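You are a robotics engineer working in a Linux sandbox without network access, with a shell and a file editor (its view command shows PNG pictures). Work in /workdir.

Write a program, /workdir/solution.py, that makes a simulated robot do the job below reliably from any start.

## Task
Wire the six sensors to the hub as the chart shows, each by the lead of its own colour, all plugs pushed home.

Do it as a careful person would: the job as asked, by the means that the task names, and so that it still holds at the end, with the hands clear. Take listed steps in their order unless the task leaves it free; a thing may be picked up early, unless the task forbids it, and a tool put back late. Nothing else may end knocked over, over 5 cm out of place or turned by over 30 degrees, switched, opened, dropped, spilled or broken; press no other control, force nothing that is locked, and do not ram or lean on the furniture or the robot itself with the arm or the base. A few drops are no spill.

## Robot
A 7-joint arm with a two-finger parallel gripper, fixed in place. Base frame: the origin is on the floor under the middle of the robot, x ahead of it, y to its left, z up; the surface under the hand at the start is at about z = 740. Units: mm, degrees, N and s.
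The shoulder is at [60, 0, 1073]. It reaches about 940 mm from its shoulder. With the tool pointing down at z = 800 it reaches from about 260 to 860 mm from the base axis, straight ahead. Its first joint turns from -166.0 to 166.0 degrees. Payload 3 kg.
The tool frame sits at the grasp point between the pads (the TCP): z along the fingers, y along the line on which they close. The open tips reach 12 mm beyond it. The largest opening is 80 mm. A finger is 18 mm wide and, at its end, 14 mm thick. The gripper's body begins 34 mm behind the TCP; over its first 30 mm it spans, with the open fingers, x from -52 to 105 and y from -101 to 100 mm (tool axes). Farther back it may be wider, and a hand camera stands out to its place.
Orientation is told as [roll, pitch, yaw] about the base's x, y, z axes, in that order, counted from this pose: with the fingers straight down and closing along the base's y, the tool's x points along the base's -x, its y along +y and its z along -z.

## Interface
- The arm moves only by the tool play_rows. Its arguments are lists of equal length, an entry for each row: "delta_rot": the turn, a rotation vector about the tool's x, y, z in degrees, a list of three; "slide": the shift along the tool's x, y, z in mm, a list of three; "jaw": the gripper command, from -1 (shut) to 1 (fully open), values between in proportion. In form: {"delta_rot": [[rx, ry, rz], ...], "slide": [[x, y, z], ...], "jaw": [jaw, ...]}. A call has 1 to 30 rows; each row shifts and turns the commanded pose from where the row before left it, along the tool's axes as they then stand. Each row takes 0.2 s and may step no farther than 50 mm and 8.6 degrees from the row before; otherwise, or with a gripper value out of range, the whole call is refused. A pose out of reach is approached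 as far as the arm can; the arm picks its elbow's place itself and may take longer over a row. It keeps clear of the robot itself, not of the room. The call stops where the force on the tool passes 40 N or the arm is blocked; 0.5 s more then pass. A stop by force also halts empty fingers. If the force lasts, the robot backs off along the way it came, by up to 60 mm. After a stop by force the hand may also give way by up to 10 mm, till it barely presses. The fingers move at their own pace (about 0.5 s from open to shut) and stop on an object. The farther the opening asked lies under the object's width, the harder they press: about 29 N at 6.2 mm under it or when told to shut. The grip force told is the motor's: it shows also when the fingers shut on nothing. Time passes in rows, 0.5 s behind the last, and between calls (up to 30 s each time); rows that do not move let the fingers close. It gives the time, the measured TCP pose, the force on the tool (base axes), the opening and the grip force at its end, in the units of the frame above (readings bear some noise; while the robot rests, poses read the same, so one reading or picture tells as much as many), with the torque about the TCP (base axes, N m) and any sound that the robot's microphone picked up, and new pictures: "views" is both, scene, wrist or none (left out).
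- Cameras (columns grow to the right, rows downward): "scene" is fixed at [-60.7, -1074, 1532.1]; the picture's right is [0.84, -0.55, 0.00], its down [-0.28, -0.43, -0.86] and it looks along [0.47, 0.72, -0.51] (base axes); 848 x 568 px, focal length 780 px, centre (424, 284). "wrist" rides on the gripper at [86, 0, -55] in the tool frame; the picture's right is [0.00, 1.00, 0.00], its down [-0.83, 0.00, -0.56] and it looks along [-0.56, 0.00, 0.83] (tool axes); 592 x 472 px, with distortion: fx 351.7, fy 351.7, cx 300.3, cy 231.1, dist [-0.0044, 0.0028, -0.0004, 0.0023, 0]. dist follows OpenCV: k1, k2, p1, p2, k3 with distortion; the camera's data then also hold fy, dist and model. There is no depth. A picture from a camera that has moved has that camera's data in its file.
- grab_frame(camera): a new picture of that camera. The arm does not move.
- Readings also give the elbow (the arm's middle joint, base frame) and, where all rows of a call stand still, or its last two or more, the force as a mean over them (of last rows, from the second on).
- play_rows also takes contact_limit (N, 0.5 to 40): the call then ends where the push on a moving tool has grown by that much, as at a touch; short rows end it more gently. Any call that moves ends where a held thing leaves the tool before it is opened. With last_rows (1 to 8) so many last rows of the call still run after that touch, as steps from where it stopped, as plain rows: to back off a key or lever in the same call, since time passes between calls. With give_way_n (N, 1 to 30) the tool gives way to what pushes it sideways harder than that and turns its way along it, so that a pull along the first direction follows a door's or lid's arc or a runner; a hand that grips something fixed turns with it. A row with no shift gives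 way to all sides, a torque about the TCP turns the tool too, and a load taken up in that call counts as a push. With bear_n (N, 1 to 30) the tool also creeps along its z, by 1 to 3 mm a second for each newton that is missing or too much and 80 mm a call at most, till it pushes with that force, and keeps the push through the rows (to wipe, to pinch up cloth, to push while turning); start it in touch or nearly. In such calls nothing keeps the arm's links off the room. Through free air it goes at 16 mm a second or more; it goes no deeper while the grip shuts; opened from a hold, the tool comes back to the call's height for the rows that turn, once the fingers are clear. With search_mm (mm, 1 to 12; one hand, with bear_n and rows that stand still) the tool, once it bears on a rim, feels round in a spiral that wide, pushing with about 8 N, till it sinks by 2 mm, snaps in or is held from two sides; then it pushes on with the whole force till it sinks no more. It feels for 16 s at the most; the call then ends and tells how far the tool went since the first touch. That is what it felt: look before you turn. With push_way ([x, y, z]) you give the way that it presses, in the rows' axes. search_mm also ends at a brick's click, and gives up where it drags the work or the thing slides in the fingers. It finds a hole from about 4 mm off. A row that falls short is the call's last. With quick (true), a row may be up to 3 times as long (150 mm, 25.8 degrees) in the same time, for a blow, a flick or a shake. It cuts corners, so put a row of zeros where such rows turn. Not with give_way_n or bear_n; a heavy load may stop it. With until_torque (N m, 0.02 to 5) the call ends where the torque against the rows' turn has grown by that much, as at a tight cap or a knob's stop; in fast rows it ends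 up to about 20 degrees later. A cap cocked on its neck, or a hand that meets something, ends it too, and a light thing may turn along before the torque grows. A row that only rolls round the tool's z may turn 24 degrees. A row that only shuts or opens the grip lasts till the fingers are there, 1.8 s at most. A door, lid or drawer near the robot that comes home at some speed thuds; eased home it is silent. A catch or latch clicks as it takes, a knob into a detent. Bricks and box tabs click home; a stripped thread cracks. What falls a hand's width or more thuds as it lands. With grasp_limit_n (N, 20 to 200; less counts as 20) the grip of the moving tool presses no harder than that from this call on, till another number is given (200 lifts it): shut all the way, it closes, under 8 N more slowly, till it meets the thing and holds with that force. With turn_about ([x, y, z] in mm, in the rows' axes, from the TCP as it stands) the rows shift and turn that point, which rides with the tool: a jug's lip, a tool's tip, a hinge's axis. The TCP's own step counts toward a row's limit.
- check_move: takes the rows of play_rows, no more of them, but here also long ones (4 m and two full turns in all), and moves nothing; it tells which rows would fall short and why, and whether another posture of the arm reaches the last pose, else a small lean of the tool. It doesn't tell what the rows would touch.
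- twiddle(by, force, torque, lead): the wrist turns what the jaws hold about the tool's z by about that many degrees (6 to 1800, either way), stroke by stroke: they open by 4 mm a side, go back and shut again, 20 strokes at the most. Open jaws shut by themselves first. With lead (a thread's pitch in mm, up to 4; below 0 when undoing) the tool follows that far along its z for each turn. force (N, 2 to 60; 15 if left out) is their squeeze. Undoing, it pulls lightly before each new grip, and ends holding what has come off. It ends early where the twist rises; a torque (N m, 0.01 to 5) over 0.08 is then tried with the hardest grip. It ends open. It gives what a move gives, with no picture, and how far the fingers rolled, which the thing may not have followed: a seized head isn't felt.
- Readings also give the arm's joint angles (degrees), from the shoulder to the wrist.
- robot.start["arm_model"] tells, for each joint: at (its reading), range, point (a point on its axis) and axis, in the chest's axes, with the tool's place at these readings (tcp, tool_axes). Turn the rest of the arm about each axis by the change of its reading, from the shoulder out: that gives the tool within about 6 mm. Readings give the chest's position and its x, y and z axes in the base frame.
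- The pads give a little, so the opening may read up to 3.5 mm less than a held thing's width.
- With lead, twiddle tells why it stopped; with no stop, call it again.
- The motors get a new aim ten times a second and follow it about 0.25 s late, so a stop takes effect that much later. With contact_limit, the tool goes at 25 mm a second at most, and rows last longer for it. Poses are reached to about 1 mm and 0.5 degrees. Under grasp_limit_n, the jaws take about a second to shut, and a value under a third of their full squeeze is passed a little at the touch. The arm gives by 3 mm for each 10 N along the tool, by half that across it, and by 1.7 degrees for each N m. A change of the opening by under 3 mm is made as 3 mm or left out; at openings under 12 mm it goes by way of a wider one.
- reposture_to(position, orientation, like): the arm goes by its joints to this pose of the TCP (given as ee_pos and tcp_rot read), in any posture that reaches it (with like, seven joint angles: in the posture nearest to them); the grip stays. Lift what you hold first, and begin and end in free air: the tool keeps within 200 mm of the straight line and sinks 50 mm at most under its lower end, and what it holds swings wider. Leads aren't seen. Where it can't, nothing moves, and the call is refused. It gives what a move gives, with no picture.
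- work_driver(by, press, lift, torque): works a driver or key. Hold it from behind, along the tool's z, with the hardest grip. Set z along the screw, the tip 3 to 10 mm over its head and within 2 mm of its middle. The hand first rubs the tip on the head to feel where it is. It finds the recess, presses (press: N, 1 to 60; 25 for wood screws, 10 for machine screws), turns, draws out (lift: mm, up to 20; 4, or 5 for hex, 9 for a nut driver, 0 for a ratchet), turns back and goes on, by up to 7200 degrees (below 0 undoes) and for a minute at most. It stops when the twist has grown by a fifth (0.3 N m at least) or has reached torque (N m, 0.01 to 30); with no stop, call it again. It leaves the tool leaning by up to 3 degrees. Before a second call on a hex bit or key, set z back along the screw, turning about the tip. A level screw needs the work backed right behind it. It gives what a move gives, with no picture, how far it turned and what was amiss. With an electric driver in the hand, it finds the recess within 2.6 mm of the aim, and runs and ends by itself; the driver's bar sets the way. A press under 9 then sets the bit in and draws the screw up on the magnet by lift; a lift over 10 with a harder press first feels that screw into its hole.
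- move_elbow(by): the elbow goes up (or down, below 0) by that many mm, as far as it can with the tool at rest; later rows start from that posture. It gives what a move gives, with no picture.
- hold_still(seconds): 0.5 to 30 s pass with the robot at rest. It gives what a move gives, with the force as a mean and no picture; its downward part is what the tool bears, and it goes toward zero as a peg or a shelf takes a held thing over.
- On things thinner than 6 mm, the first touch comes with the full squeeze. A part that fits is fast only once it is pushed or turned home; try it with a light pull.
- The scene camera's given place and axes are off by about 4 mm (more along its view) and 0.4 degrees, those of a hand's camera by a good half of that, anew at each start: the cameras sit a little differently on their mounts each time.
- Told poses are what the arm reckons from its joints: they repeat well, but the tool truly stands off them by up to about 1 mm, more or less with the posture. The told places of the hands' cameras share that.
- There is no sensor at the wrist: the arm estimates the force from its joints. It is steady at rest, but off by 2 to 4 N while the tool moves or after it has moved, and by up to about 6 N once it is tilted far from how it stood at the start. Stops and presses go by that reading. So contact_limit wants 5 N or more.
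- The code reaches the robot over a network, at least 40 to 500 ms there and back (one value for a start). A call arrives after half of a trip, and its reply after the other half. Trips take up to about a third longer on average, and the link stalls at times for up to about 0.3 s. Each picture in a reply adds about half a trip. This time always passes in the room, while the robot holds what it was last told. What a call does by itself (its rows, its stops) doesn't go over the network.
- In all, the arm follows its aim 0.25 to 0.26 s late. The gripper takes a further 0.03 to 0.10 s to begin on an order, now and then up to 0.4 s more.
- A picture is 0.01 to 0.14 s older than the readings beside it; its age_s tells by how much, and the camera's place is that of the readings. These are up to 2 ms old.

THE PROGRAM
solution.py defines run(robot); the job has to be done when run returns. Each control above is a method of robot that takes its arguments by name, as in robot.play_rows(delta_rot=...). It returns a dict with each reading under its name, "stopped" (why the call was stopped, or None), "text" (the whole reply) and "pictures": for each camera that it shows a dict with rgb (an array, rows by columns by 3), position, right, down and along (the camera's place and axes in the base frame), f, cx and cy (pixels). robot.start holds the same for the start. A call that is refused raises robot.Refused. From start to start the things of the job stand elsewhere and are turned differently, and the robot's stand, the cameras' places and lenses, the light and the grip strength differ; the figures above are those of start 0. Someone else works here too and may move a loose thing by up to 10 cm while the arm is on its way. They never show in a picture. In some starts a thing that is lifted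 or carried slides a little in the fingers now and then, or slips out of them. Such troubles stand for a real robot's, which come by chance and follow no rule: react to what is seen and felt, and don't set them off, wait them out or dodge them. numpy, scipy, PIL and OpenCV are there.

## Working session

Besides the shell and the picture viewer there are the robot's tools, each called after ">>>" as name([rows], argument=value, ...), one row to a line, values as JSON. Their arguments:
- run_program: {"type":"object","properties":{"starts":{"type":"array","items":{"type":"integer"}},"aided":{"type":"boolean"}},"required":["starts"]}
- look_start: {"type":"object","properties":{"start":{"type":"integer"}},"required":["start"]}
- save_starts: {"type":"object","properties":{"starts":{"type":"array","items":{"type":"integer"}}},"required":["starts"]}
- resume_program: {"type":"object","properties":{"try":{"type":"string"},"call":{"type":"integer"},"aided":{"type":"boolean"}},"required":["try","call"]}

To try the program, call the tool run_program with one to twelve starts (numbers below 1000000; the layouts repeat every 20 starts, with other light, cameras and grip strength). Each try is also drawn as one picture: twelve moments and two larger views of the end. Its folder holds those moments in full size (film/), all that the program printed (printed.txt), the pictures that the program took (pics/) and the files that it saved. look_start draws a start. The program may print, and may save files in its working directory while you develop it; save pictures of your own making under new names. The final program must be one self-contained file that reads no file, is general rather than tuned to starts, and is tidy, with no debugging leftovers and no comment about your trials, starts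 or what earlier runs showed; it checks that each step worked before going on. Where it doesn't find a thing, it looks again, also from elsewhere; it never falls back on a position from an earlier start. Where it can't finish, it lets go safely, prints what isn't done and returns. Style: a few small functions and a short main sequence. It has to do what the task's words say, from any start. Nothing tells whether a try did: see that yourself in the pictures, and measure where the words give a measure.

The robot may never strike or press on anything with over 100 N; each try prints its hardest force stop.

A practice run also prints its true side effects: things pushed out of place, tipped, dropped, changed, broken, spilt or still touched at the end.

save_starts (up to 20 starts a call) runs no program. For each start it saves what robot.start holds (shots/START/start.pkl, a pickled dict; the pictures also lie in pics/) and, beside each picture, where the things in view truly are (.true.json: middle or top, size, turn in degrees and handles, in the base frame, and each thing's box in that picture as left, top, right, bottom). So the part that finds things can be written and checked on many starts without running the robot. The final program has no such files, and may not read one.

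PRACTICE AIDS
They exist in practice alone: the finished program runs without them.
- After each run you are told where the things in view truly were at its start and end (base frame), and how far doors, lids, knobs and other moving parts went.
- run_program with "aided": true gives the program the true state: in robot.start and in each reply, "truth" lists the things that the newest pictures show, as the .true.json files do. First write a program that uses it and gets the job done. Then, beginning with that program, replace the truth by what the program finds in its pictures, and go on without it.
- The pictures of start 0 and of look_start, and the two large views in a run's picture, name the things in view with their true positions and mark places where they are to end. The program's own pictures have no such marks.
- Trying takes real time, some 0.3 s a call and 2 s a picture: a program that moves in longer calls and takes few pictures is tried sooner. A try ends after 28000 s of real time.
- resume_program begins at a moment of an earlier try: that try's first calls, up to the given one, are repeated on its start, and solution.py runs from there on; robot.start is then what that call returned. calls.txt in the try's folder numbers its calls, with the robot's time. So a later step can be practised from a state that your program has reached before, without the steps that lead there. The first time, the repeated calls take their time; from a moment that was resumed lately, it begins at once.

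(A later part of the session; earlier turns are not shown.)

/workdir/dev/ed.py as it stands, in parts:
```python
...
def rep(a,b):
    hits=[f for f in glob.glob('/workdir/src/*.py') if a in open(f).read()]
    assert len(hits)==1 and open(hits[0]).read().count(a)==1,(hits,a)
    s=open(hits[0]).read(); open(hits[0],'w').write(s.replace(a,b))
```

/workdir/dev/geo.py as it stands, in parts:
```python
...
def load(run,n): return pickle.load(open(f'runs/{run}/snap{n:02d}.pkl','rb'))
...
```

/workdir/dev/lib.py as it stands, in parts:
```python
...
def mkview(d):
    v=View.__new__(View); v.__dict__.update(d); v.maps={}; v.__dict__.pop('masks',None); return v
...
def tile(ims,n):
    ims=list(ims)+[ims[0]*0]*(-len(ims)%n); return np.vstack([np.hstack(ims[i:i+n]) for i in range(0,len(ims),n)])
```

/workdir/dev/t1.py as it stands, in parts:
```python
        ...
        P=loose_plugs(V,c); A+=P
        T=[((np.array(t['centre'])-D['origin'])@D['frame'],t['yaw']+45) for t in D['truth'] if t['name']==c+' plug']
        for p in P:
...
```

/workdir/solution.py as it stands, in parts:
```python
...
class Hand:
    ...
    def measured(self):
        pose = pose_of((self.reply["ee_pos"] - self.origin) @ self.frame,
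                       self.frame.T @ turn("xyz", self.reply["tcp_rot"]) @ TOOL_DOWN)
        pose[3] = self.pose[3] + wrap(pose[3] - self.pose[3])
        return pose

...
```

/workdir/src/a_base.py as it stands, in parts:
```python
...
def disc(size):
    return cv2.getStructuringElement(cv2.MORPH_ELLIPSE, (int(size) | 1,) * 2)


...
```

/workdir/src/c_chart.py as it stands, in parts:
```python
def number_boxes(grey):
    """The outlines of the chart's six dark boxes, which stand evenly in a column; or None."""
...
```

```bash
cd /workdir && cat src/e_plan.py src/f_act.py; cat dev/lib.py dev/ed.py dev/t2.py dev/t3.py
```

```text
# ---------------------------------------------------------------- choosing a grip

class Grip(NamedTuple):
    """The fingers come down at `landing`, slide over to the pose and shut there."""
    cost: float
    pose: np.ndarray
    opening: float
    for_plugging: bool
    landing: np.ndarray = np.zeros(3)

    @property
    def way_in(self):
        above = withdrawn(self.pose, self.pose[2] + self.landing[2])
        landing = shifted(above, self.landing * [1, 1, 0])
        return [withdrawn(landing, max(CARRY_Z, landing[2] + 25)), landing, above]


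def fingertip_drop(lean):
    """How far the fingers' lowest corner lies under the grasp point."""
    return 12 * np.cos(np.radians(lean)) + 9 * abs(np.sin(np.radians(lean)))


def grip_pose(point, heading, lean, depth=4.0):
    """The pose that has a point `depth` mm past the pads' middle, or as near to that as the bench allows."""
    pose = np.r_[point, heading, lean, 0]
    return withdrawn(pose, max(point[2] + depth * np.cos(np.radians(lean)), fingertip_drop(lean) + 0.5))


def possible_grips(site):
    """Grips on the barrel for plugging in, and dearer ones anywhere that serve to lay the plug elsewhere."""
    plug = site.plug
    for length, skew, lean, opening, aside, depth in product(
            (-4, -7, -1), (0, 10, -10, 20, -20), (19, 24), (28, 22), (0, 3, -3), (4, 7.5)):
        if (opening > 25 or not aside) and (depth < 5 or plug.middle[2] > 9):
            point = plug.at(length) + aside * direction(plug.heading + 90)
            cost = abs(length + 4) / 4 + (skew / 10) ** 2 + (lean - 19) / 4 + (28 - opening + abs(aside) + depth - 4) / 8
            yield Grip(cost, grip_pose(point, plug.heading + skew, lean + plug.pitch, depth),
                       opening + 0.33 * abs(skew), True)
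    holds = [(plug.at(length), plug.heading, 25, abs(length + 4) / 10) for length in (-4, -17, 9)]
    for index in range(3, len(site.cable) - 1, 2):
        x, y, _ = site.cable[index - 1] - site.cable[index + 1]
        holds.append((site.cable[index], np.degrees(np.arctan2(y, x)), 16, 1 + index / 4))
    for (point, heading, opening, cost), skew, flip, lean in product(holds, (0, 25, -25, 45, -45), (0, 180), (6, 20)):
        yield Grip(12 + cost + abs(skew) / 12 + flip / 90 + lean / 14,
                   grip_pose(point, wrap(heading + skew + flip), lean), opening + 0.4 * abs(skew), False)


def in_tool(pose, points):
    x, y, z = ((points - pose[:3]) @ axes_of(pose)).T
    return x, np.abs(y), z


def at_fingers(pose, opening, points, radius):
    """Which of these round things lie under or between the fingers."""
    x, y, z = in_tool(pose, points)
    return (np.abs(x) < 9 + radius) & (z < 9 + radius) & (y < opening / 2 + 14 + radius + 0.4 * np.clip(-z - 5, 0, 30))


def under_hand(pose, points, radius):
    """Which of these round things the gripper's body or its camera would press on."""
    x, y, z = in_tool(pose, points)
    body = (np.abs(x) < 20 + radius) & (y < 102 + radius) & (z < radius - 34)
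    return body | ((np.abs(x - 93) < 18 + radius) & (y < 14 + radius) & (z < radius - 47))


def hindrance(hand, site, grip):
    """What stands in the way of a grip, as a cost."""
    hover, landing, above = grip.way_in
    if abs(grip.pose[3]) > 125 or any(hits_rig(pose) or not hand.reaches(pose) for pose in (grip.pose, landing, hover)):
        return np.inf
    if (grip.pose[:3] + HAND_CORNERS @ axes_of(grip.pose).T)[HAND_CORNERS[:, 2] < 0, 2].min() < 10:
        return np.inf
    sweep = [*np.linspace(landing, above, 3), grip.pose]
    if any(under_hand(pose, site.other_plugs, PLUG_RADIUS + 1).any() for pose in sweep):
        return np.inf
    on_plug = [at_fingers(pose, grip.opening, site.other_plugs, PLUG_RADIUS).any() for pose in sweep]
    met = [at_fingers(pose, grip.opening, site.other_cables, 2) for pose in sweep]
    caught = np.sum(met[0] | (met[3] & ~met[2]))
    on_own = at_fingers(landing, grip.opening, site.cable, 3) & (in_tool(landing, site.cable)[1] > grip.opening / 2 - 3)
    pushed = np.sum(np.any(met, 0)) + np.sum(under_hand(grip.pose, site.other_cables, 0)) / 3
    return 60 * (on_plug[0] or on_plug[3]) + 20 * any(on_plug) + 4 * np.sqrt(caught) + 8 * on_own.any() + np.sqrt(pushed) / 5


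def best_grip(hand, site, shuffle):
    """The cheapest grip; `shuffle` varies the choice so that one that failed is not tried for ever."""
    landings = [(ahead, 0, 1.5) for ahead in (0, 8, -8, 16, -16, 26, -26, 38, -38)]
    landings += [(*(reach * direction(way))[:2], 18) for reach in (16, 32, 48) for way in range(0, 360, 45)]
    chance = np.random.default_rng(shuffle)
    grips = [grip._replace(cost=grip.cost + (chance.uniform(0, 2) + 3 * grip.for_plugging) * shuffle)
             for grip in possible_grips(site)]
    best = Grip(np.inf, None, 0, False)
    for grip in sorted(grips, key=lambda grip: grip.cost):
        if grip.cost >= best.cost or hits_rig(grip.pose) or not hand.reaches(grip.pose):
            continue
        for landing in landings:
            cost = grip.cost + np.hypot(*landing[:2]) / 10
            if cost < best.cost:
                option = grip._replace(landing=turn("z", grip.pose[3]) @ landing)
                best = min(best, option._replace(cost=cost + hindrance(hand, site, option)), key=lambda grip: grip.cost)
    if best.pose is None:
        raise Setback(f"the {site.plug.colour} plug cannot be reached")
    return best


# ---------------------------------------------------------------- choosing the order

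def cable_between(one, other):
    """About where a lead's cable runs over the bench between its two plugs."""
    t = np.linspace(0, 1, 60)[:, None]
    curves = [(1 - t) ** 3 * one.at(PLUG_TAIL) + 3 * (1 - t) ** 2 * t * one.at(PLUG_TAIL - bulge)
              + 3 * (1 - t) * t ** 2 * other.at(PLUG_TAIL - bulge) + t ** 3 * other.at(PLUG_TAIL)
              for bulge in range(20, 300, 10)]
    return min(curves, key=lambda curve: abs(np.linalg.norm(np.diff(curve, axis=0), axis=1).sum() - CABLE_LENGTH))


def crowding(plug, points):
    """From 0 to 1: how near the points come, seen from above, to where the fingers take this plug."""
    ahead, aside, _ = np.abs((points - plug.at(-4)) @ turn("z", plug.heading)).T
    gap = np.hypot(np.maximum(ahead - 8, 0), np.maximum(aside - 16, 0)).min(initial=100)
    return np.exp(-(gap / 20) ** 2)


def next_job(hand, jobs, seated):
    """Of the (plug, socket) jobs, the one to begin with so that cables least often come to lie over loose plugs."""
    homes = [seated_plug(plug.colour, y) for plug, y in jobs]
    picks = [grip_pose(plug.at(-4), plug.heading, 19) for plug, _ in jobs]
    pushes = [aim(hand, plug, pick, y) for (plug, y), pick in zip(jobs, picks)]
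    leads = {colour: frozenset(i for i, (plug, _) in enumerate(jobs) if plug.colour == colour) for colour in COLOURS}

    @lru_cache(None)
    def bother(job, colour, done):
        plug = jobs[job][0]
        ends = [homes[i] if i in done else jobs[i][0] for i in leads[colour] - {job}]
        ends += [end for end in seated if end.colour == colour]
        plugged = np.reshape([homes[i].at(np.arange(-14, 20, 8)) for i in done], (-1, 3))
        cost = 4 * under_hand(picks[job], plugged, 12).any() + 30 * under_hand(pushes[job], plugged, 10).any()
        if colour == plug.colour:
            return cost + sum(max(0, np.linalg.norm(end.middle - homes[job].middle) - 230) / 50 for end in ends)
        return cost + (3 * crowding(plug, cable_between(*ends)) if len(ends) == 2 else 0)

    @lru_cache(None)
    def cheapest(done):
        return min(((sum(bother(job, colour, done & leads[colour]) for colour in COLOURS)
                     + cheapest(done | {job})[0], job) for job in range(len(jobs)) if job not in done), default=(0, None))

    return jobs[cheapest(frozenset())[1]]


def free_spot(hand, plug, scene):
    """The plug as it should lie to be easily taken: near by, facing the rig, clear of other leads."""
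    others = np.vstack([points for colour, points in scene.items() if colour != plug.colour])
    others = others[np.abs(others[:, 1] - plug.middle[1]) < 220]
    options = [Plug(plug.colour, np.array([x, plug.middle[1] + y, PLUG_RADIUS]), 0.0)
               for x, y in grid(np.arange(-200, -69, 10), np.arange(-150, 151, 10))]
    options = [spot for spot in options if hand.reaches(grip_pose(spot.at(25), 0, 12))] or options
    return min(options, key=lambda spot: 150 * crowding(spot, others) + np.linalg.norm(spot.middle - plug.middle))


# ---------------------------------------------------------------- handling

def take(hand, plug, grip):
    """Takes hold, lifts, and tells where the plug should then be."""
    hover, landing, above = grip.way_in
    view = hand.look(withdrawn(hover, hover[2] + 25), hover, opening=grip.opening)
    again, filled = fit_plug([view], plug, [4, 4, 0.3, 8, 1])
    if filled < 0.3 or np.linalg.norm(again.middle - plug.middle) > 5:
        raise Setback(f"the {plug.colour} plug has moved")
    on_bench = grip.pose[2] < fingertip_drop(grip.pose[4]) + 1.5
    goals = [withdrawn(landing, landing[2] + 4), landing, above, withdrawn(grip.pose, grip.pose[2] + 1.5),
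             shifted(grip.pose, [0, 0, -2.0 * on_bench])]
    hand.move(*goals, step=[5, 2, 4, 3, 1], contact_limit=9, may_stop=True)
    reached = hand.measured()
    if np.linalg.norm((reached - grip.pose)[:3]) > 5.5:
        raise Setback(f"the fingers met something beside the {plug.colour} plug")
    closing = np.r_[grip.pose[:2], reached[2] + 0.4 * on_bench, grip.pose[3:]]
    hand.move(closing)
    hand.set_opening(0.0)
    if not (12 < hand.width < 16 if grip.for_plugging else hand.width > 1.5):
        hand.set_opening(grip.opening)
        raise Setback(f"the {plug.colour} plug was not caught squarely")
    start = hand.measured()
    hand.move(above, landing, hover, step=[5, 8, 15])
    return plug.carried(start, hand.measured())


def lay_down(hand, plug, scene):
    """Lays the held plug at a free spot, drawing it back a little so that it lies straight."""
    spot, now = free_spot(hand, plug, scene), hand.measured()
    heading = np.clip(now[3] - wrap(plug.heading), -110, 110)
    position = spot.middle + turn("z", heading - now[3]) @ (now[:3] - plug.middle)
    pose = np.r_[position[:2], fingertip_drop(now[4]) + 5, heading, min(now[4], 24), 0]
    while hits_rig(shifted(pose, [20, 0, 0])):
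        pose[0] -= 5
    ahead, pose = hand.within_reach(shifted(pose, [15, 0, 2])), hand.within_reach(pose)
    hand.move(withdrawn(hand.pose, max(CARRY_Z, now[2])), withdrawn(ahead, CARRY_Z), step=20)
    hand.move(ahead, pose, step=5, contact_limit=8, may_stop=True)
    let_go(hand)


def let_go(hand):
    hand.set_opening(max(hand.opening, RELEASE_OPENING))
    hand.move(withdrawn(hand.pose, max(CARRY_Z + 25, hand.pose[2])), step=15, may_stop=True)


def aim(hand, plug, pose, y):
    """The pose that seats a plug held at `pose`, rolled about the plug as far as the arm's reach demands."""
    x, aside, z = plug.axis @ axes_of(pose)
    level = axes_of([0, 0, 0, -np.degrees(np.arcsin(aside)), np.degrees(np.arctan2(z, -x)), 0])
    seat = (plug.at(PLUG_SEAT) - pose[:3]) @ axes_of(pose)
    outward = np.sign(hand.from_shoulder(np.array([0, y, 0]))[1])
    for roll in range(0, 33, 2):
        axes = turn("x", outward * roll) @ level
        home = pose_of([0, y, SOCKET_Z] - axes @ seat, axes)
        if hand.reaches(shifted(home, [4, 0, 0])):
            break
    return home


def plug_in_fingers(hand, view, expected):
    """Where the held plug sits now; it may have slid or swung between the pads."""
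    if not 12 < hand.width < 16:
        raise Setback(f"the {expected.colour} plug has slipped")
    best = expected._replace(quality=0)
    for ahead, up, pitch in product((0, -7, 7), (0, 4), (0, -15, 15)):
        plug, filled = fit_plug([view], expected.nudged(np.array([ahead, 0, up, 0, pitch])), [3, 1.5, 2, 1.5, 12])
        if filled > 0.3 and plug.quality > best.quality + 0.04:
            best = plug
        if best.quality > 0.8:
            break
    return best


def plug_in(hand, plug, y):
    """Carries the held plug to its socket and pushes it in till it clicks."""
    held_at = hand.measured()
    ready = shifted(aim(hand, plug, held_at, y), [-30, 0, 0])
    hand.move(withdrawn(hand.pose, CARRY_Z + 5), shifted(ready, [-10, 0, CARRY_Z + 5 - ready[2]]), step=25)
    for aside, up in ((0, 0), (0, 0), (1.5, 1), (-1.5, 1), (0, -2)):
        view = hand.look(ready, step=12)
        plug = plug_in_fingers(hand, view, plug.carried(held_at, hand.measured()))
        held_at = hand.measured()
        home = shifted(aim(hand, plug, held_at, y), [0, aside, up])
        if not 12 < home[4] < 36 or home[0] > -17 or abs(home[2] - SOCKET_Z) > 12:
            raise Setback(f"the {plug.colour} plug sits askew in the fingers")
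        hand.move(shifted(home, [-14, 0, 0]), step=6, rest=1)
        home = shifted(home, np.clip((hand.pose - hand.measured())[:3], -1.5, 1.5))
        hand.sounds = ""
        hand.move(shifted(home, [8, 0, 0]), step=2, rest=2, contact_limit=32, may_stop=True)
        hand.move(np.r_[hand.measured()[0] - 0.3, home[1:]], step=4, may_stop=True)
        if hand.sounds.rfind("snap") > hand.sounds.rfind("pop") and hand.measured()[0] > home[0] - 4.5:
            return
        ready = shifted(home, [-30, 0, 0])
        hand.move(shifted(home, [-16, 0, 0]), step=3, may_stop=True)
    raise Setback(f"the {plug.colour} plug did not click home")


def recover(hand, colour, scene):
    """After a setback: lays down whatever is still held and lifts the hand clear."""
    if hand.opening == 0 and hand.width > 1.5:
        now = hand.measured()
        try:
            return lay_down(hand, Plug(colour, now[:3] + 8 * direction(now[3]), now[3]), scene)
        except Setback as setback:
            print(f"While laying down the {colour} plug: {setback}.")
    let_go(hand)


# ---------------------------------------------------------------- the job

def survey(hand, wiring, seated, variant):
    """Looks the bench over. Strikes empty sockets from `seated`; gives the jobs and where each lead lies."""
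    back, height, aside = ((290, 330, 0), (230, 300, 70), (370, 340, -70))[variant % 3]
    stands = np.array([-280, 0, 280]) * (1 if hand.pose[1] < 0 else -1) + aside
    views = [hand.look_at((0, y), back, height) for y in stands]
    jobs, scene = [], {}
    for y in list(seated):
        if find_socket(min(views, key=lambda view: abs(view.eye[1] - y)), y, 3) is not None:
            del seated[y]
    for colour in COLOURS:
        points = np.vstack([view.place(np.argwhere(view.masks[colour])[::7, ::-1], 5) for view in views])
        scene[colour] = points[points[:, 0] < -10]
        sockets = [y for y in wiring if wiring[y] == colour and y not in seated]
        plugs = loose_plugs(views, colour)[:len(sockets)] if sockets else []
        rows, columns = linear_sum_assignment(np.subtract.outer([plug.at(-150)[1] for plug in plugs], sockets) ** 2)
        jobs += [(plugs[row], sockets[column]) for row, column in zip(rows, columns)]
    return jobs, scene


def do_job(hand, guess, y, seated, scene, setbacks):
    site = inspect(hand, guess, list(seated.values()))
    grip = best_grip(hand, site, setbacks)
    plug = take(hand, site.plug, grip)
    if grip.for_plugging:
        plug_in(hand, plug, y)
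        seated[y] = seated_plug(plug.colour, y)
        let_go(hand)
    else:
        lay_down(hand, plug, scene)


def check_seats(hand, seated):
    """Looks closely at every socket and strikes those from `seated` whose plug is not home."""
    places = sorted(seated, reverse=bool(hand.pose[1] > 0))
    for pair in zip(places[::2], places[1::2]):
        view = hand.look_at((0, np.mean(pair)), 90, 175)
        for y in pair:
            plug, filled = fit_plug([view], seated[y], [8, 1.5, 0.3, 3, 1])
            proud = seated[y].middle[0] - plug.middle[0]
            print("seat", y, plug.colour, round(proud, 1), round(plug.quality, 2), round(filled, 2))  # DEBUG
            if find_socket(view, y, 3) is not None:
                del seated[y]


def wire_up(hand, wiring, seated):
    setbacks, blanks = Counter(), 0
    for _ in range(30):
        if len(seated) == len(wiring):
            check_seats(hand, seated)
        if len(seated) == len(wiring) or blanks > 3:
            return
        jobs, scene = survey(hand, wiring, seated, blanks)
        if not jobs:
            blanks += 1
            continue
        plug, y = next_job(hand, jobs, list(seated.values()))
        try:
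            do_job(hand, plug, y, seated, scene, setbacks[y])
            setbacks[y] = 0
        except Setback as setback:
            print(f"Trying again: {setback}.")
            setbacks[y] += 1
            recover(hand, plug.colour, scene)


def run(robot):
    hand, wiring, seated = Hand(robot), {}, {}
    try:
        find_rig(hand)
        for colour, port in read_chart(hand).items():
            wiring[SENSOR_Y[colour]] = wiring[PORT_Y[port]] = colour
        wire_up(hand, wiring, seated)
    except (Setback, robot.Refused) as setback:
        print(f"Giving up: {setback}.")
    let_go(hand)
    hand.move(hand.within_reach(withdrawn(hand.pose, 250)), may_stop=True)
    print(f"{len(seated)} of 12 plugs are home.")
import glob,pickle,time,sys,json
exec(''.join(open(f).read() for f in sorted(glob.glob('/workdir/src/*.py'))))
np.set_printoptions(precision=1,suppress=True,linewidth=170)
def mkview(d):
    v=View.__new__(View); v.__dict__.update(d); v.maps={}; v.__dict__.pop('masks',None); return v
BGR=dict(blue=(255,80,0),green=(0,200,0),red=(0,0,255),yellow=(0,255,255),white=(255,255,255),orange=(0,128,255))
def maskim(v):
    im=v.rgb[:,:,::-1]//4
    for c,m in v.masks.items(): im[m>0]=BGR[c]
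    return im
def draw(v,plugs,k=1):
    im=cv2.resize(v.rgb[:,:,::-1].copy(),None,fx=k,fy=k,interpolation=cv2.INTER_CUBIC)
    P=lambda X:np.round((v.project(X)+.5)*k-.5).astype(int)
    for p in plugs:
        for q in P(outline(p,v.eye)[0]): cv2.circle(im,tuple(q),0 if k<2 else 1,(255,0,255),-1)
        a,b=P(p.at([0,26.])); cv2.line(im,tuple(a),tuple(b),(0,0,0),1)
    return im
def tile(ims,n):
    ims=list(ims)+[ims[0]*0]*(-len(ims)%n); return np.vstack([np.hstack(ims[i:i+n]) for i in range(0,len(ims),n)])
import glob
def rep(a,b):
    hits=[f for f in glob.glob('/workdir/src/*.py') if a in open(f).read()]
    assert len(hits)==1 and open(hits[0]).read().count(a)==1,(hits,a)
    s=open(hits[0]).read(); open(hits[0],'w').write(s.replace(a,b))
from lib import *
import lib
o=lib.linear_sum_assignment
def f(l,**k): s=np.sort(l,1); print((s[:,-1]*100).round(),(s[:,-2]*100).round()); return o(l,**k)
lib.linear_sum_assignment=f
for r in sorted(glob.glob('runs/005*')):
    D=pickle.load(open(r+'/d.pkl','rb')); print(chart_in(mkview(D['chart'][0])))
from lib import *
ims=[]
for r in sorted(glob.glob('runs/005*')):
    D=pickle.load(open(r+'/d.pkl','rb')); grey=cv2.cvtColor(D['chart'][0]['rgb'],cv2.COLOR_RGB2GRAY)
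    dark = np.uint8(cv2.GaussianBlur(grey, (0, 0), 0.8) < 0.55 * cv2.dilate(cv2.blur(grey, (5, 5)), disc(41)))
    ims.append(cv2.morphologyEx(dark, cv2.MORPH_CLOSE, np.ones((1, 7)))[100:380,:400]*255); print(number_boxes(grey) is None)
cv2.imwrite('v/a.png',np.hstack(ims))
```

```bash
cd /workdir && cat > dev/t3.py <<'E'
from lib import *
ims=[];ims2=[]
for r in sorted(glob.glob('runs/005*')):
    D=pickle.load(open(r+'/d.pkl','rb')); rgb=D['chart'][0]['rgb']; grey=rgb.max(2)
    dark = np.uint8(cv2.GaussianBlur(grey, (0, 0), 0.8) < 0.55 * cv2.dilate(cv2.blur(grey, (5, 5)), disc(41)))
    ims.append(cv2.cvtColor(cv2.morphologyEx(dark, cv2.MORPH_CLOSE, np.ones((1, 7)))*255,cv2.COLOR_GRAY2BGR)); print(number_boxes(grey) is None)
    ims2.append(rgb[:,:,::-1])
cv2.imwrite('v/a.png',np.vstack([np.hstack(ims),np.hstack(ims2)]))
E
python3 dev/t3.py; cat dev/tail_collect.py
```

```text
False
False
False
import pickle,time
def run(robot):
    hand=Hand(robot); find_rig(hand)
    print(hand.origin.round(1),np.degrees(np.arctan2(hand.frame[1,0],hand.frame[0,0])).round(2),hand.mount.round(2),hand.reply['t'])
    D=dict(origin=hand.origin,frame=hand.frame,truth=robot.start.get('truth'))
    D['survey']=[hand.look_at((-290,y),0,330) for y in (-290,0,290)]
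    D['chart']=[hand.look_at((0,0),170,380,lean=22)]
    pickle.dump({k:([v.__dict__ for v in x] if k in('survey','chart') else x) for k,x in D.items()},open('d.pkl','wb'))
```

View /workdir/v/a.png

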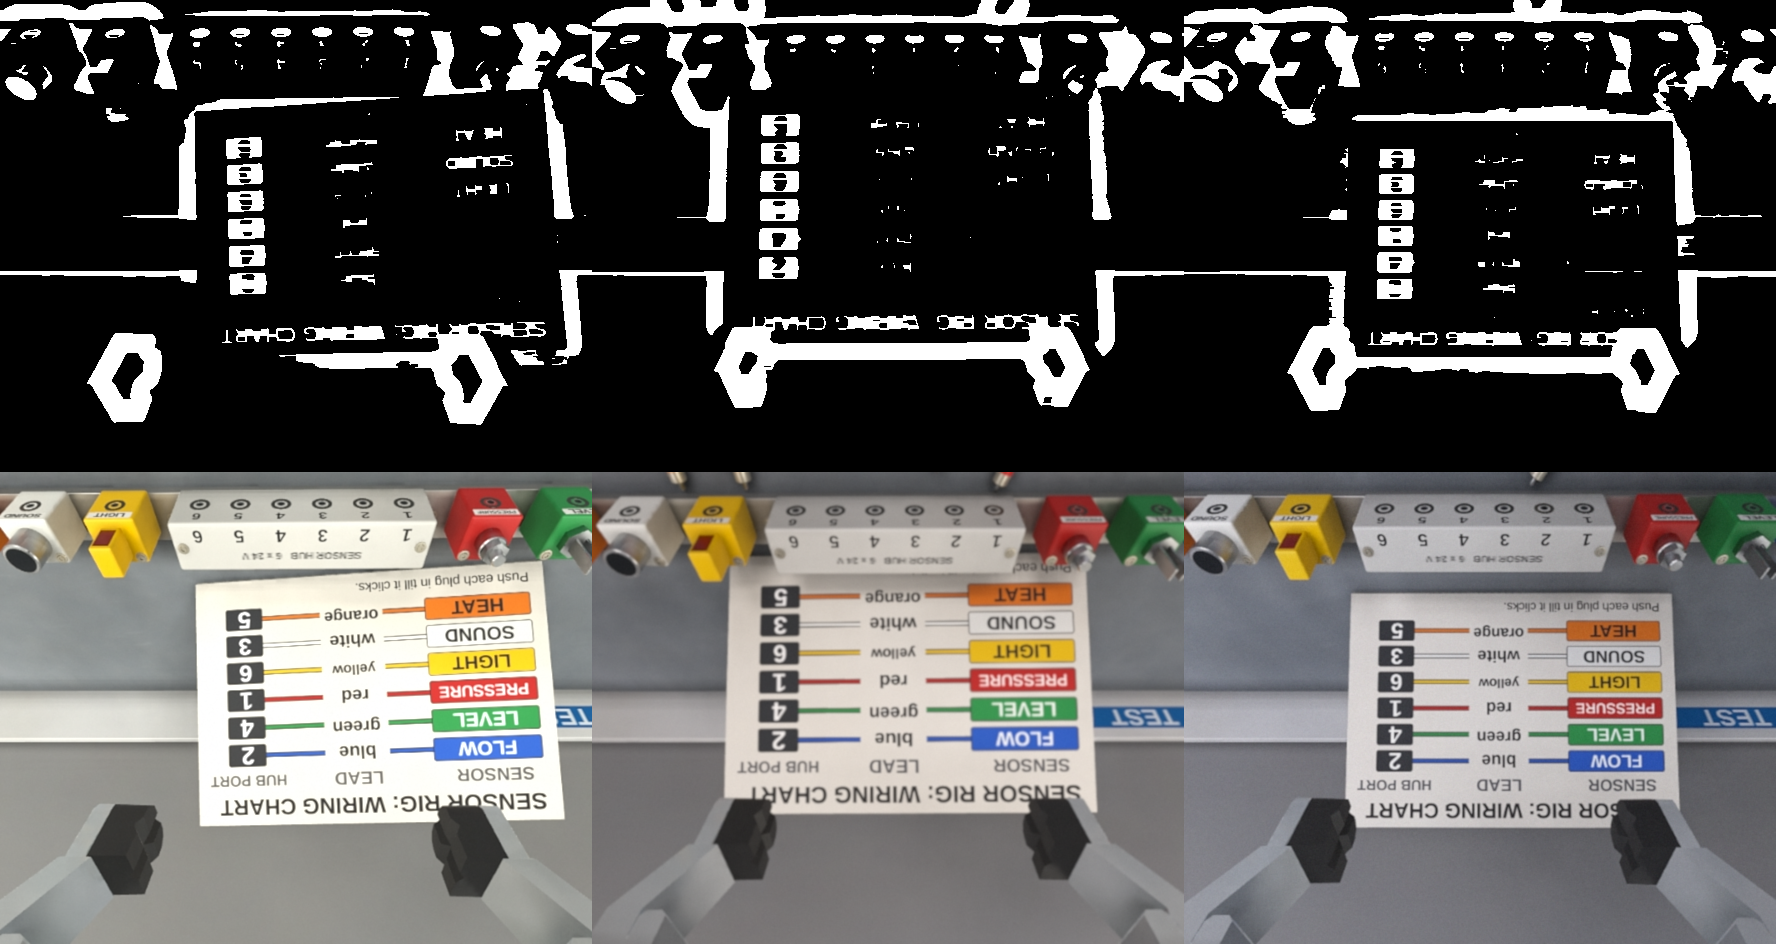

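View /workdir/start0/pics/000_scene.png

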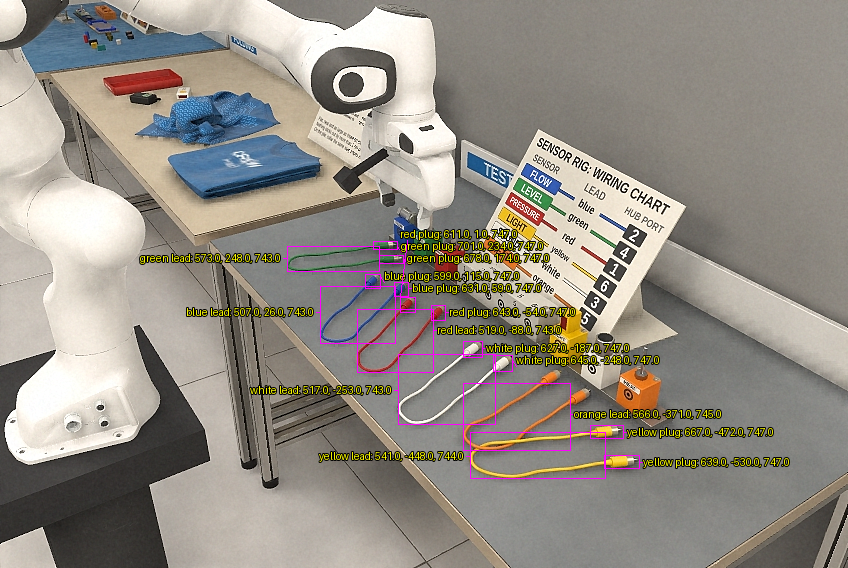

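```bash
cd /workdir/dev && python3 - <<'E'
from ed import rep
rep("    grey = cv2.cvtColor(view.rgb, cv2.COLOR_RGB2GRAY)\n","    grey = view.rgb.max(2)\n")
E
cd .. && python3 dev/t2.py
```

```text
[92. 97. 96. 98. 96. 97.] [89. 77. 86. 78. 67. 82.]
{'orange': 5, 'white': 3, 'yellow': 6, 'red': 1, 'green': 4, 'blue': 2}
[92. 98. 98. 98. 97. 96.] [90. 79. 88. 77. 68. 82.]
{'orange': 5, 'white': 3, 'yellow': 6, 'red': 1, 'green': 4, 'blue': 2}
[93. 98. 97. 97. 95. 97.] [88. 77. 87. 76. 66. 82.]
{'orange': 5, 'white': 3, 'yellow': 6, 'red': 1, 'green': 4, 'blue': 2}
```

```bash
cd /workdir && cat > dev/tail_log.py <<'E'


# ======== development logging
import pickle, time, traceback, functools
np.set_printoptions(precision=1, suppress=True, linewidth=200)
_LOG = open("log.txt", "w"); _S = dict(n=0, hand=None, v=0, truth=None)
def _log(*a):
    print(f"[{_S['n']} t{_S['hand'].reply['t']:.0f}]" if _S['hand'] else '', *a, file=_LOG, flush=True)
def _pl(p):
    return f"{p.colour}{p.middle} h{p.heading:.1f} p{p.pitch:.1f} q{p.quality:.2f}"
def _true(p):
    h = _S['hand']; T = _S['truth'] or []
    c = [((np.array(t.get('middle', t.get('top'))) - h.origin) @ h.frame, t) for t in T if t['name'] == p.colour + ' plug']
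    if not c: return ''
    m, t = min(c, key=lambda x: np.linalg.norm(x[0] - p.middle))
    return f" TRUE d{m - p.middle} { {k: v for k, v in t.items() if k in ('turn', 'tilt', 'rot', 'turn_deg')} }"
def _wrap(name, after=None, before=None, owner=None):
    f = getattr(owner, name) if owner else globals().get(name)
    if f is None: return
    def g(*a, **k):
        if before: before(*a, **k)
        t = time.process_time(); r = f(*a, **k)
        _S['dt'] = time.process_time() - t
        if after: after(r, *a, **k)
        return r
    setattr(owner, name, g) if owner else globals().__setitem__(name, g)
def _played(r, h, path, options):
    _S['n'] += 1; _S['hand'] = h; R = h.reply
    if R.get('truth'): _S['truth'] = R['truth']
    if R['stopped'] or R.get('heard') or np.linalg.norm(R['contact_force']) > 7 or 'contact_limit' in options:
        _log('    play goal', path[-1], 'off', h.measured() - path[-1], 'F', np.array(R['contact_force']) @ h.frame, 'w', h.width, R['stopped'], R.get('heard'))
def _viewed(r, v, *a, **k):
    v.id = _S['v']; _S['v'] += 1
    d = dict(v.__dict__); d['rgb'] = cv2.imencode('.png', v.rgb)[1]; d['call'] = _S['n']; d['truth'] = _S['truth']
    if _S['hand']: d['pose'] = _S['hand'].measured(); d['origin'] = _S['hand'].origin; d['frame'] = _S['hand'].frame
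    pickle.dump(d, _VF); _VF.flush()
_VF = open('views.pkl', 'wb')
_wrap('_play', _played, owner=Hand)
_wrap('__init__', _viewed, owner=View)
_wrap('find_rig', lambda r, h: _log('rig', h.origin, np.degrees(np.arctan2(h.frame[1, 0], h.frame[0, 0])).round(2), 'mount', h.mount))
_wrap('chart_in', lambda r, v: _log('chart v', v.id, r))
_wrap('survey', lambda r, *a: _log(f"SURVEY v{_S['v']-1} dt{_S['dt']:.1f}", ' '.join(f"{p.colour[0]}{y}({p.middle[0]:.0f},{p.middle[1]:.0f},{p.heading:.0f})" for p, y in r[0])))
_wrap('next_job', lambda r, *a: _log(f"JOB dt{_S['dt']:.1f}", _pl(r[0]), '->', r[1]))
_wrap('site_in', lambda r, vs, *a: _log(f"  site v{vs[0].id} dt{_S['dt']:.1f}", _pl(r.plug), _true(r.plug), len(r.cable), len(r.other_cables), len(r.other_plugs)))
_wrap('best_grip', lambda r, *a: _log(f"  grip dt{_S['dt']:.1f} cost{r.cost:.1f}", r.pose, round(r.opening), r.for_plugging, r.landing))
_wrap('take', lambda r, h, *a: _log(f"  took v{_S['v']-1} w", h.width))
_wrap('plug_in_fingers', lambda r, h, v, e: _log(f"  held v{v.id} dt{_S['dt']:.1f}", _pl(r), 'exp d', e.middle - r.middle, f"h{e.heading:.1f} p{e.pitch:.1f}", _true(r), 'w', h.width))
_wrap('plug_in', lambda r, h, p, y: _log('  HOME', p.colour, y))
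_wrap('lay_down', lambda r, h, p, *a: _log('  LAID', p.colour, h.pose))
_print = print
def print(*a, **k):
    if 'file' not in k: _log('>>', *a)
    if 'file' in k or not str(a[0]).startswith('seat'): _print(*a, **k)
_run = run
def run(robot):
    try: _run(robot)
    except Exception: _log(traceback.format_exc()); raise
E
cat > dev/mk.sh <<'E'
#!/bin/bash
cd /workdir
if [ "$1" = final ]; then cat src/*.py > solution.py; else cat src/*.py dev/tail_log.py > solution.py; fi
python3 -m py_compile solution.py && wc -l solution.py; rm -rf __pycache__
E
chmod +x dev/mk.sh; dev/mk.sh; python3 -c "
import json;d=json.load(open('shots/5/pics/000_scene.true.json'));print(d[:3] if isinstance(d,list) else d)" | cut -c1-900
cat >> dev/lib.py <<'E'
def rundir(s):
    s=str(s)
    return sorted(glob.glob(f'/workdir/runs/*_start{s}' if '_' not in s else f'/workdir/runs/{s}*'))[-1]
def views(s,ids=None):
    out={}
    with open(rundir(s)+'/views.pkl','rb') as f:
        while 1:
            try: d=pickle.load(f)
            except Exception: break
            if ids is None or d['id'] in ids:
                d['rgb']=cv2.imdecode(d['rgb'],1); out[d['id']]=mkview(d)
    return out
E
cat > dev/show.py <<'E'
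from lib import *
ids=[int(a) for a in sys.argv[2:]]; V=views(sys.argv[1],ids)
ims=[]
for i in ids:
    im=np.ascontiguousarray(V[i].rgb[::-1,::-1,::-1]); cv2.putText(im,str(i),(5,20),0,.7,(255,0,255),2); ims.append(im)
cv2.imwrite('/workdir/v/a.png',tile(ims,min(3,len(ims)) if len(ims)!=4 else 2))
E
```

```text
1003 solution.py
{'time_s': 0.0, 'things': [{'name': 'blue lead', 'centre': [282.0, 434.0, 745.0], 'corners': [[214.0, 389.0, 745.0], [387.0, 432.0, 747.0], [369.0, 493.0, 747.0], [197.0, 426.0, 742.0]], 'top_z': 748.0, 'box': [229, 272, 351, 319]}, {'name': 'blue plug', 'centre': [392.0, 499.0, 747.0], 'size': [15.0, 15.0, 52.0], 'yaw': -74.0, 'tilt': 90, 'foot_top_z': [739.0, 756.0], 'box': [345, 265, 376, 277]}, {'name': 'blue plug', 'centre': [409.0, 438.0, 747.0], 'size': [15.0, 15.0, 52.0], 'yaw': -74.0, 'tilt': 90, 'foot_top_z': [739.0, 756.0], 'box': [350, 292, 383, 304]}, {'name': 'green lead', 'centre': [310.0, 514.0, 743.0], 'corners': [[241.0, 472.0, 742.0], [422.0, 543.0, 747.0], [367.0, 576.0, 747.0], [223.0, 513.0, 742.0]], 'top_z': 748.0, 'box': [257, 240, 382, 283]}, {'name': 'green plug', 'centre': [380.0, 596.0, 747.0], 'size': [15.0, 15.0, 52.0], 'yaw': -31.0, 'tilt': 90, 'foot_top_z'
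```

>>> run_program(starts=[0], aided=true)

```text
start 0: the program crashed; ended at 50 s after 16 calls; force stops 0; side effects: none; picture: runs/006_start0/film.png
truly, at the start (base frame, mm): blue lead middle [507.0, 26.0, 743.0]; blue plug middle [599.0, 115.0, 747.0], turned -60.0 degrees; blue plug middle [631.0, 59.0, 747.0], turned -60.0 degrees; green lead middle [573.0, 248.0, 743.0]; green plug middle [701.0, 234.0, 747.0], turned -111.0 degrees; green plug middle [678.0, 174.0, 747.0], turned -111.0 degrees; red lead middle [519.0, -88.0, 743.0]; red plug middle [611.0, 1.0, 747.0], turned -61.0 degrees; red plug middle [643.0, -54.0, 747.0], turned -61.0 degrees; yellow lead middle [541.0, -448.0, 744.0]; yellow plug middle [667.0, -472.0, 747.0], turned -113.0 degrees; yellow plug middle [639.0, -530.0, 747.0], turned -115.0 degrees; white lead middle [517.0, -253.0, 743.0]; white plug middle [627.0, -187.0, 747.0], turned -74.0 degrees; white plug middle [645.0, -248.0, 747.0], turned -74.0 degrees; orange lead middle [566.0, -371.0, 745.0]
truly, at the end (base frame, mm): blue lead middle [507.0, 26.0, 743.0]; blue plug middle [599.0, 115.0, 747.0], turned -60.0 degrees; blue plug middle [631.0, 59.0, 747.0], turned -60.0 degrees; green lead middle [573.0, 248.0, 743.0]; green plug middle [701.0, 234.0, 747.0], turned -111.0 degrees; green plug middle [678.0, 174.0, 747.0], turned -111.0 degrees; red lead middle [519.0, -88.0, 743.0]; red plug middle [611.0, 1.0, 747.0], turned -61.0 degrees; red plug middle [643.0, -54.0, 747.0], turned -61.0 degrees; yellow lead middle [541.0, -448.0, 744.0]; yellow plug middle [667.0, -472.0, 747.0], turned -113.0 degrees; yellow plug middle [639.0, -530.0, 747.0], turned -115.0 degrees; white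 lead middle [517.0, -253.0, 743.0]; white plug middle [627.0, -187.0, 747.0], turned -74.0 degrees; white plug middle [645.0, -248.0, 747.0], turned -74.0 degrees; orange lead middle [566.0, -371.0, 745.0]
Traceback (most recent call last):
  File "solution.py", line 1002, in run
    try: _run(robot)
         ~~~~^^^^^^^
  File "solution.py", line 941, in run
    wire_up(hand, wiring, seated)
    ~~~~~~~^^^^^^^^^^^^^^^^^^^^^^
  File "solution.py", line 927, in wire_up
    do_job(hand, plug, y, seated, scene, setbacks[y])
    ~~~~~~^^^^^^^^^^^^^^^^^^^^^^^^^^^^^^^^^^^^^^^^^^^
  File "solution.py", line 890, in do_job
    site = inspect(hand, guess, list(seated.values()))
  File "solution.py", line 598, in inspect
    return site_in([hand.look_at(centre, *stand) for stand in stands], guess, centre, seated)
  File "solution.py", line 970, in g
    if after: after(r, *a, **k)
              ~~~~~^^^^^^^^^^^^
  File "solution.py", line 990, in <lambda>
    _wrap('site_in', lambda r, vs, *a: _log(f"  site v{vs[0].id} dt{_S['dt']:.1f}", _pl(r.plug), _true(r.plug), len(r.cable), len(r.other_cables), len(r.other_plugs)))
                                                                                                 ~~~~~^^^^^^^^
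  File "solution.py", line 959, in _true
    c = [((np.array(t.get('middle', t.get('top'))) - h.origin) @ h.frame, t) for t in T if t['name'] == p.colour + ' plug']
           ~~~~~~~~~~~~~~~~~~~~~~~~~~~~~~~~~~~~~~~~^~~~~~~~~~
TypeError: unsupported operand type(s) for -: 'NoneType' and 'float'
```

```bash
cd /workdir && python3 - <<'E'
s=open('dev/tail_log.py').read()
s=s.replace("t.get('middle', t.get('top'))","t['centre']")
s=s.replace("""f" TRUE d{m - p.middle} { {k: v for k, v in t.items() if k in ('turn', 'tilt', 'rot', 'turn_deg')} }\"""","""f" TRUE d{m - p.middle} h{(t.get('yaw', 0) - np.degrees(np.arctan2(h.frame[1, 0], h.frame[0, 0]))) % 180 - 90:.0f} t{t.get('tilt')}\"""")
open('dev/tail_log.py','w').write(s)
E
dev/mk.sh; cat runs/006_start0/log.txt
```

```text
1003 solution.py
[7 t20] rig [ 724.4 -119.8  739.9] 0.04 mount [ 0.3 -0.9 -4.8 -0.1  0.2 -0. ]
[8 t25] chart v 9 None
[9 t27] chart v 10 None
[10 t30] chart v 11 {'orange': 5, 'white': 3, 'yellow': 6, 'red': 1, 'green': 4, 'blue': 2}
[13 t38] SURVEY v14 dt1.8 b335(-126,235,30) b57(-94,179,31) g255(-24,355,-19) g-19(-47,295,-21) r175(-114,121,32) r95(-82,66,29) y-175(-87,-410,-25) y-95(-59,-352,-24) w19(-98,-67,16) w-255(-80,-128,17) o-57(-39,-204,7) o-335(-34,-267,5)
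[13 t38] JOB dt0.7 red[-82.3  65.6   7.5] h29.2 p-0.1 q1.00 -> 95
[16 t50] Traceback (most recent call last):
  File "solution.py", line 1002, in run
    try: _run(robot)
         ~~~~^^^^^^^
  File "solution.py", line 941, in run
    wire_up(hand, wiring, seated)
    ~~~~~~~^^^^^^^^^^^^^^^^^^^^^^
  File "solution.py", line 927, in wire_up
    do_job(hand, plug, y, seated, scene, setbacks[y])
    ~~~~~~^^^^^^^^^^^^^^^^^^^^^^^^^^^^^^^^^^^^^^^^^^^
  File "solution.py", line 890, in do_job
    site = inspect(hand, guess, list(seated.values()))
  File "solution.py", line 598, in inspect
    return site_in([hand.look_at(centre, *stand) for stand in stands], guess, centre, seated)
  File "solution.py", line 970, in g
    if after: after(r, *a, **k)
              ~~~~~^^^^^^^^^^^^
  File "solution.py", line 990, in <lambda>
    _wrap('site_in', lambda r, vs, *a: _log(f"  site v{vs[0].id} dt{_S['dt']:.1f}", _pl(r.plug), _true(r.plug), len(r.cable), len(r.other_cables), len(r.other_plugs)))
                                                                                                 ~~~~~^^^^^^^^
  File "solution.py", line 959, in _true
    c = [((np.array(t.get('middle', t.get('top'))) - h.origin) @ h.frame, t) for t in T if t['name'] == p.colour + ' plug']
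           ~~~~~~~~~~~~~~~~~~~~~~~~~~~~~~~~~~~~~~~~^~~~~~~~~~
TypeError: unsupported operand type(s) for -: 'NoneType' and 'float'
```

>>> run_program(starts=[0], aided=true)

```text
start 0: the program ran to its end; ended at 1289 s after 466 calls; force stops 2, the hardest at 40 N; side effects: none; picture: runs/007_start0/film.png
truly, at the start (base frame, mm): blue lead middle [507.0, 26.0, 743.0]; blue plug middle [599.0, 115.0, 747.0], turned -60.0 degrees; blue plug middle [631.0, 59.0, 747.0], turned -60.0 degrees; green lead middle [573.0, 248.0, 743.0]; green plug middle [701.0, 234.0, 747.0], turned -111.0 degrees; green plug middle [678.0, 174.0, 747.0], turned -111.0 degrees; red lead middle [519.0, -88.0, 743.0]; red plug middle [611.0, 1.0, 747.0], turned -61.0 degrees; red plug middle [643.0, -54.0, 747.0], turned -61.0 degrees; yellow lead middle [541.0, -448.0, 744.0]; yellow plug middle [667.0, -472.0, 747.0], turned -113.0 degrees; yellow plug middle [639.0, -530.0, 747.0], turned -115.0 degrees; white lead middle [517.0, -253.0, 743.0]; white plug middle [627.0, -187.0, 747.0], turned -74.0 degrees; white plug middle [645.0, -248.0, 747.0], turned -74.0 degrees; orange lead middle [566.0, -371.0, 745.0]
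truly, at the end (base frame, mm): blue lead middle [608.0, 74.0, 765.0]; blue plug middle [709.0, 215.0, 782.0], turned -90.0 degrees; blue plug middle [709.0, -63.0, 782.0], turned -90.0 degrees; green lead middle [638.0, -2.0, 773.0]; green plug middle [709.0, 135.0, 782.0], turned -89.0 degrees; green plug middle [709.0, -139.0, 782.0], turned -90.0 degrees; red lead middle [588.0, 15.0, 759.0]; red plug middle [709.0, 55.0, 782.0], turned -90.0 degrees; red plug middle [709.0, -25.0, 781.0], turned -90.0 degrees; yellow lead middle [599.0, -269.0, 765.0]; yellow plug middle [709.0, -216.0, 782.0], turned -89.0 degrees; yellow plug middle [707.0, -295.0, 781.0], turned -91.0 degrees; white lead middle [613.0, -230.0, 764.0]; white plug middle [709.0, -101.0, 782.0], turned -90.0 degrees; white plug middle [709.0, -375.0, 782.0], turned -90.0 degrees; orange lead middle [608.0, -316.0, 765.0]
Trying again: the white plug sits askew in the fingers.
Trying again: the white plug sits askew in the fingers.
Trying again: the orange plug sits askew in the fingers.
Trying again: the yellow plug sits askew in the fingers.
Trying again: the white plug sits askew in the fingers.
Trying again: the white plug sits askew in the fingers.
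Trying again: the white plug sits askew in the fingers.
Trying again: the white plug sits askew in the fingers.
Trying again: the white plug sits askew in the fingers.
12 of 12 plugs are home.
```

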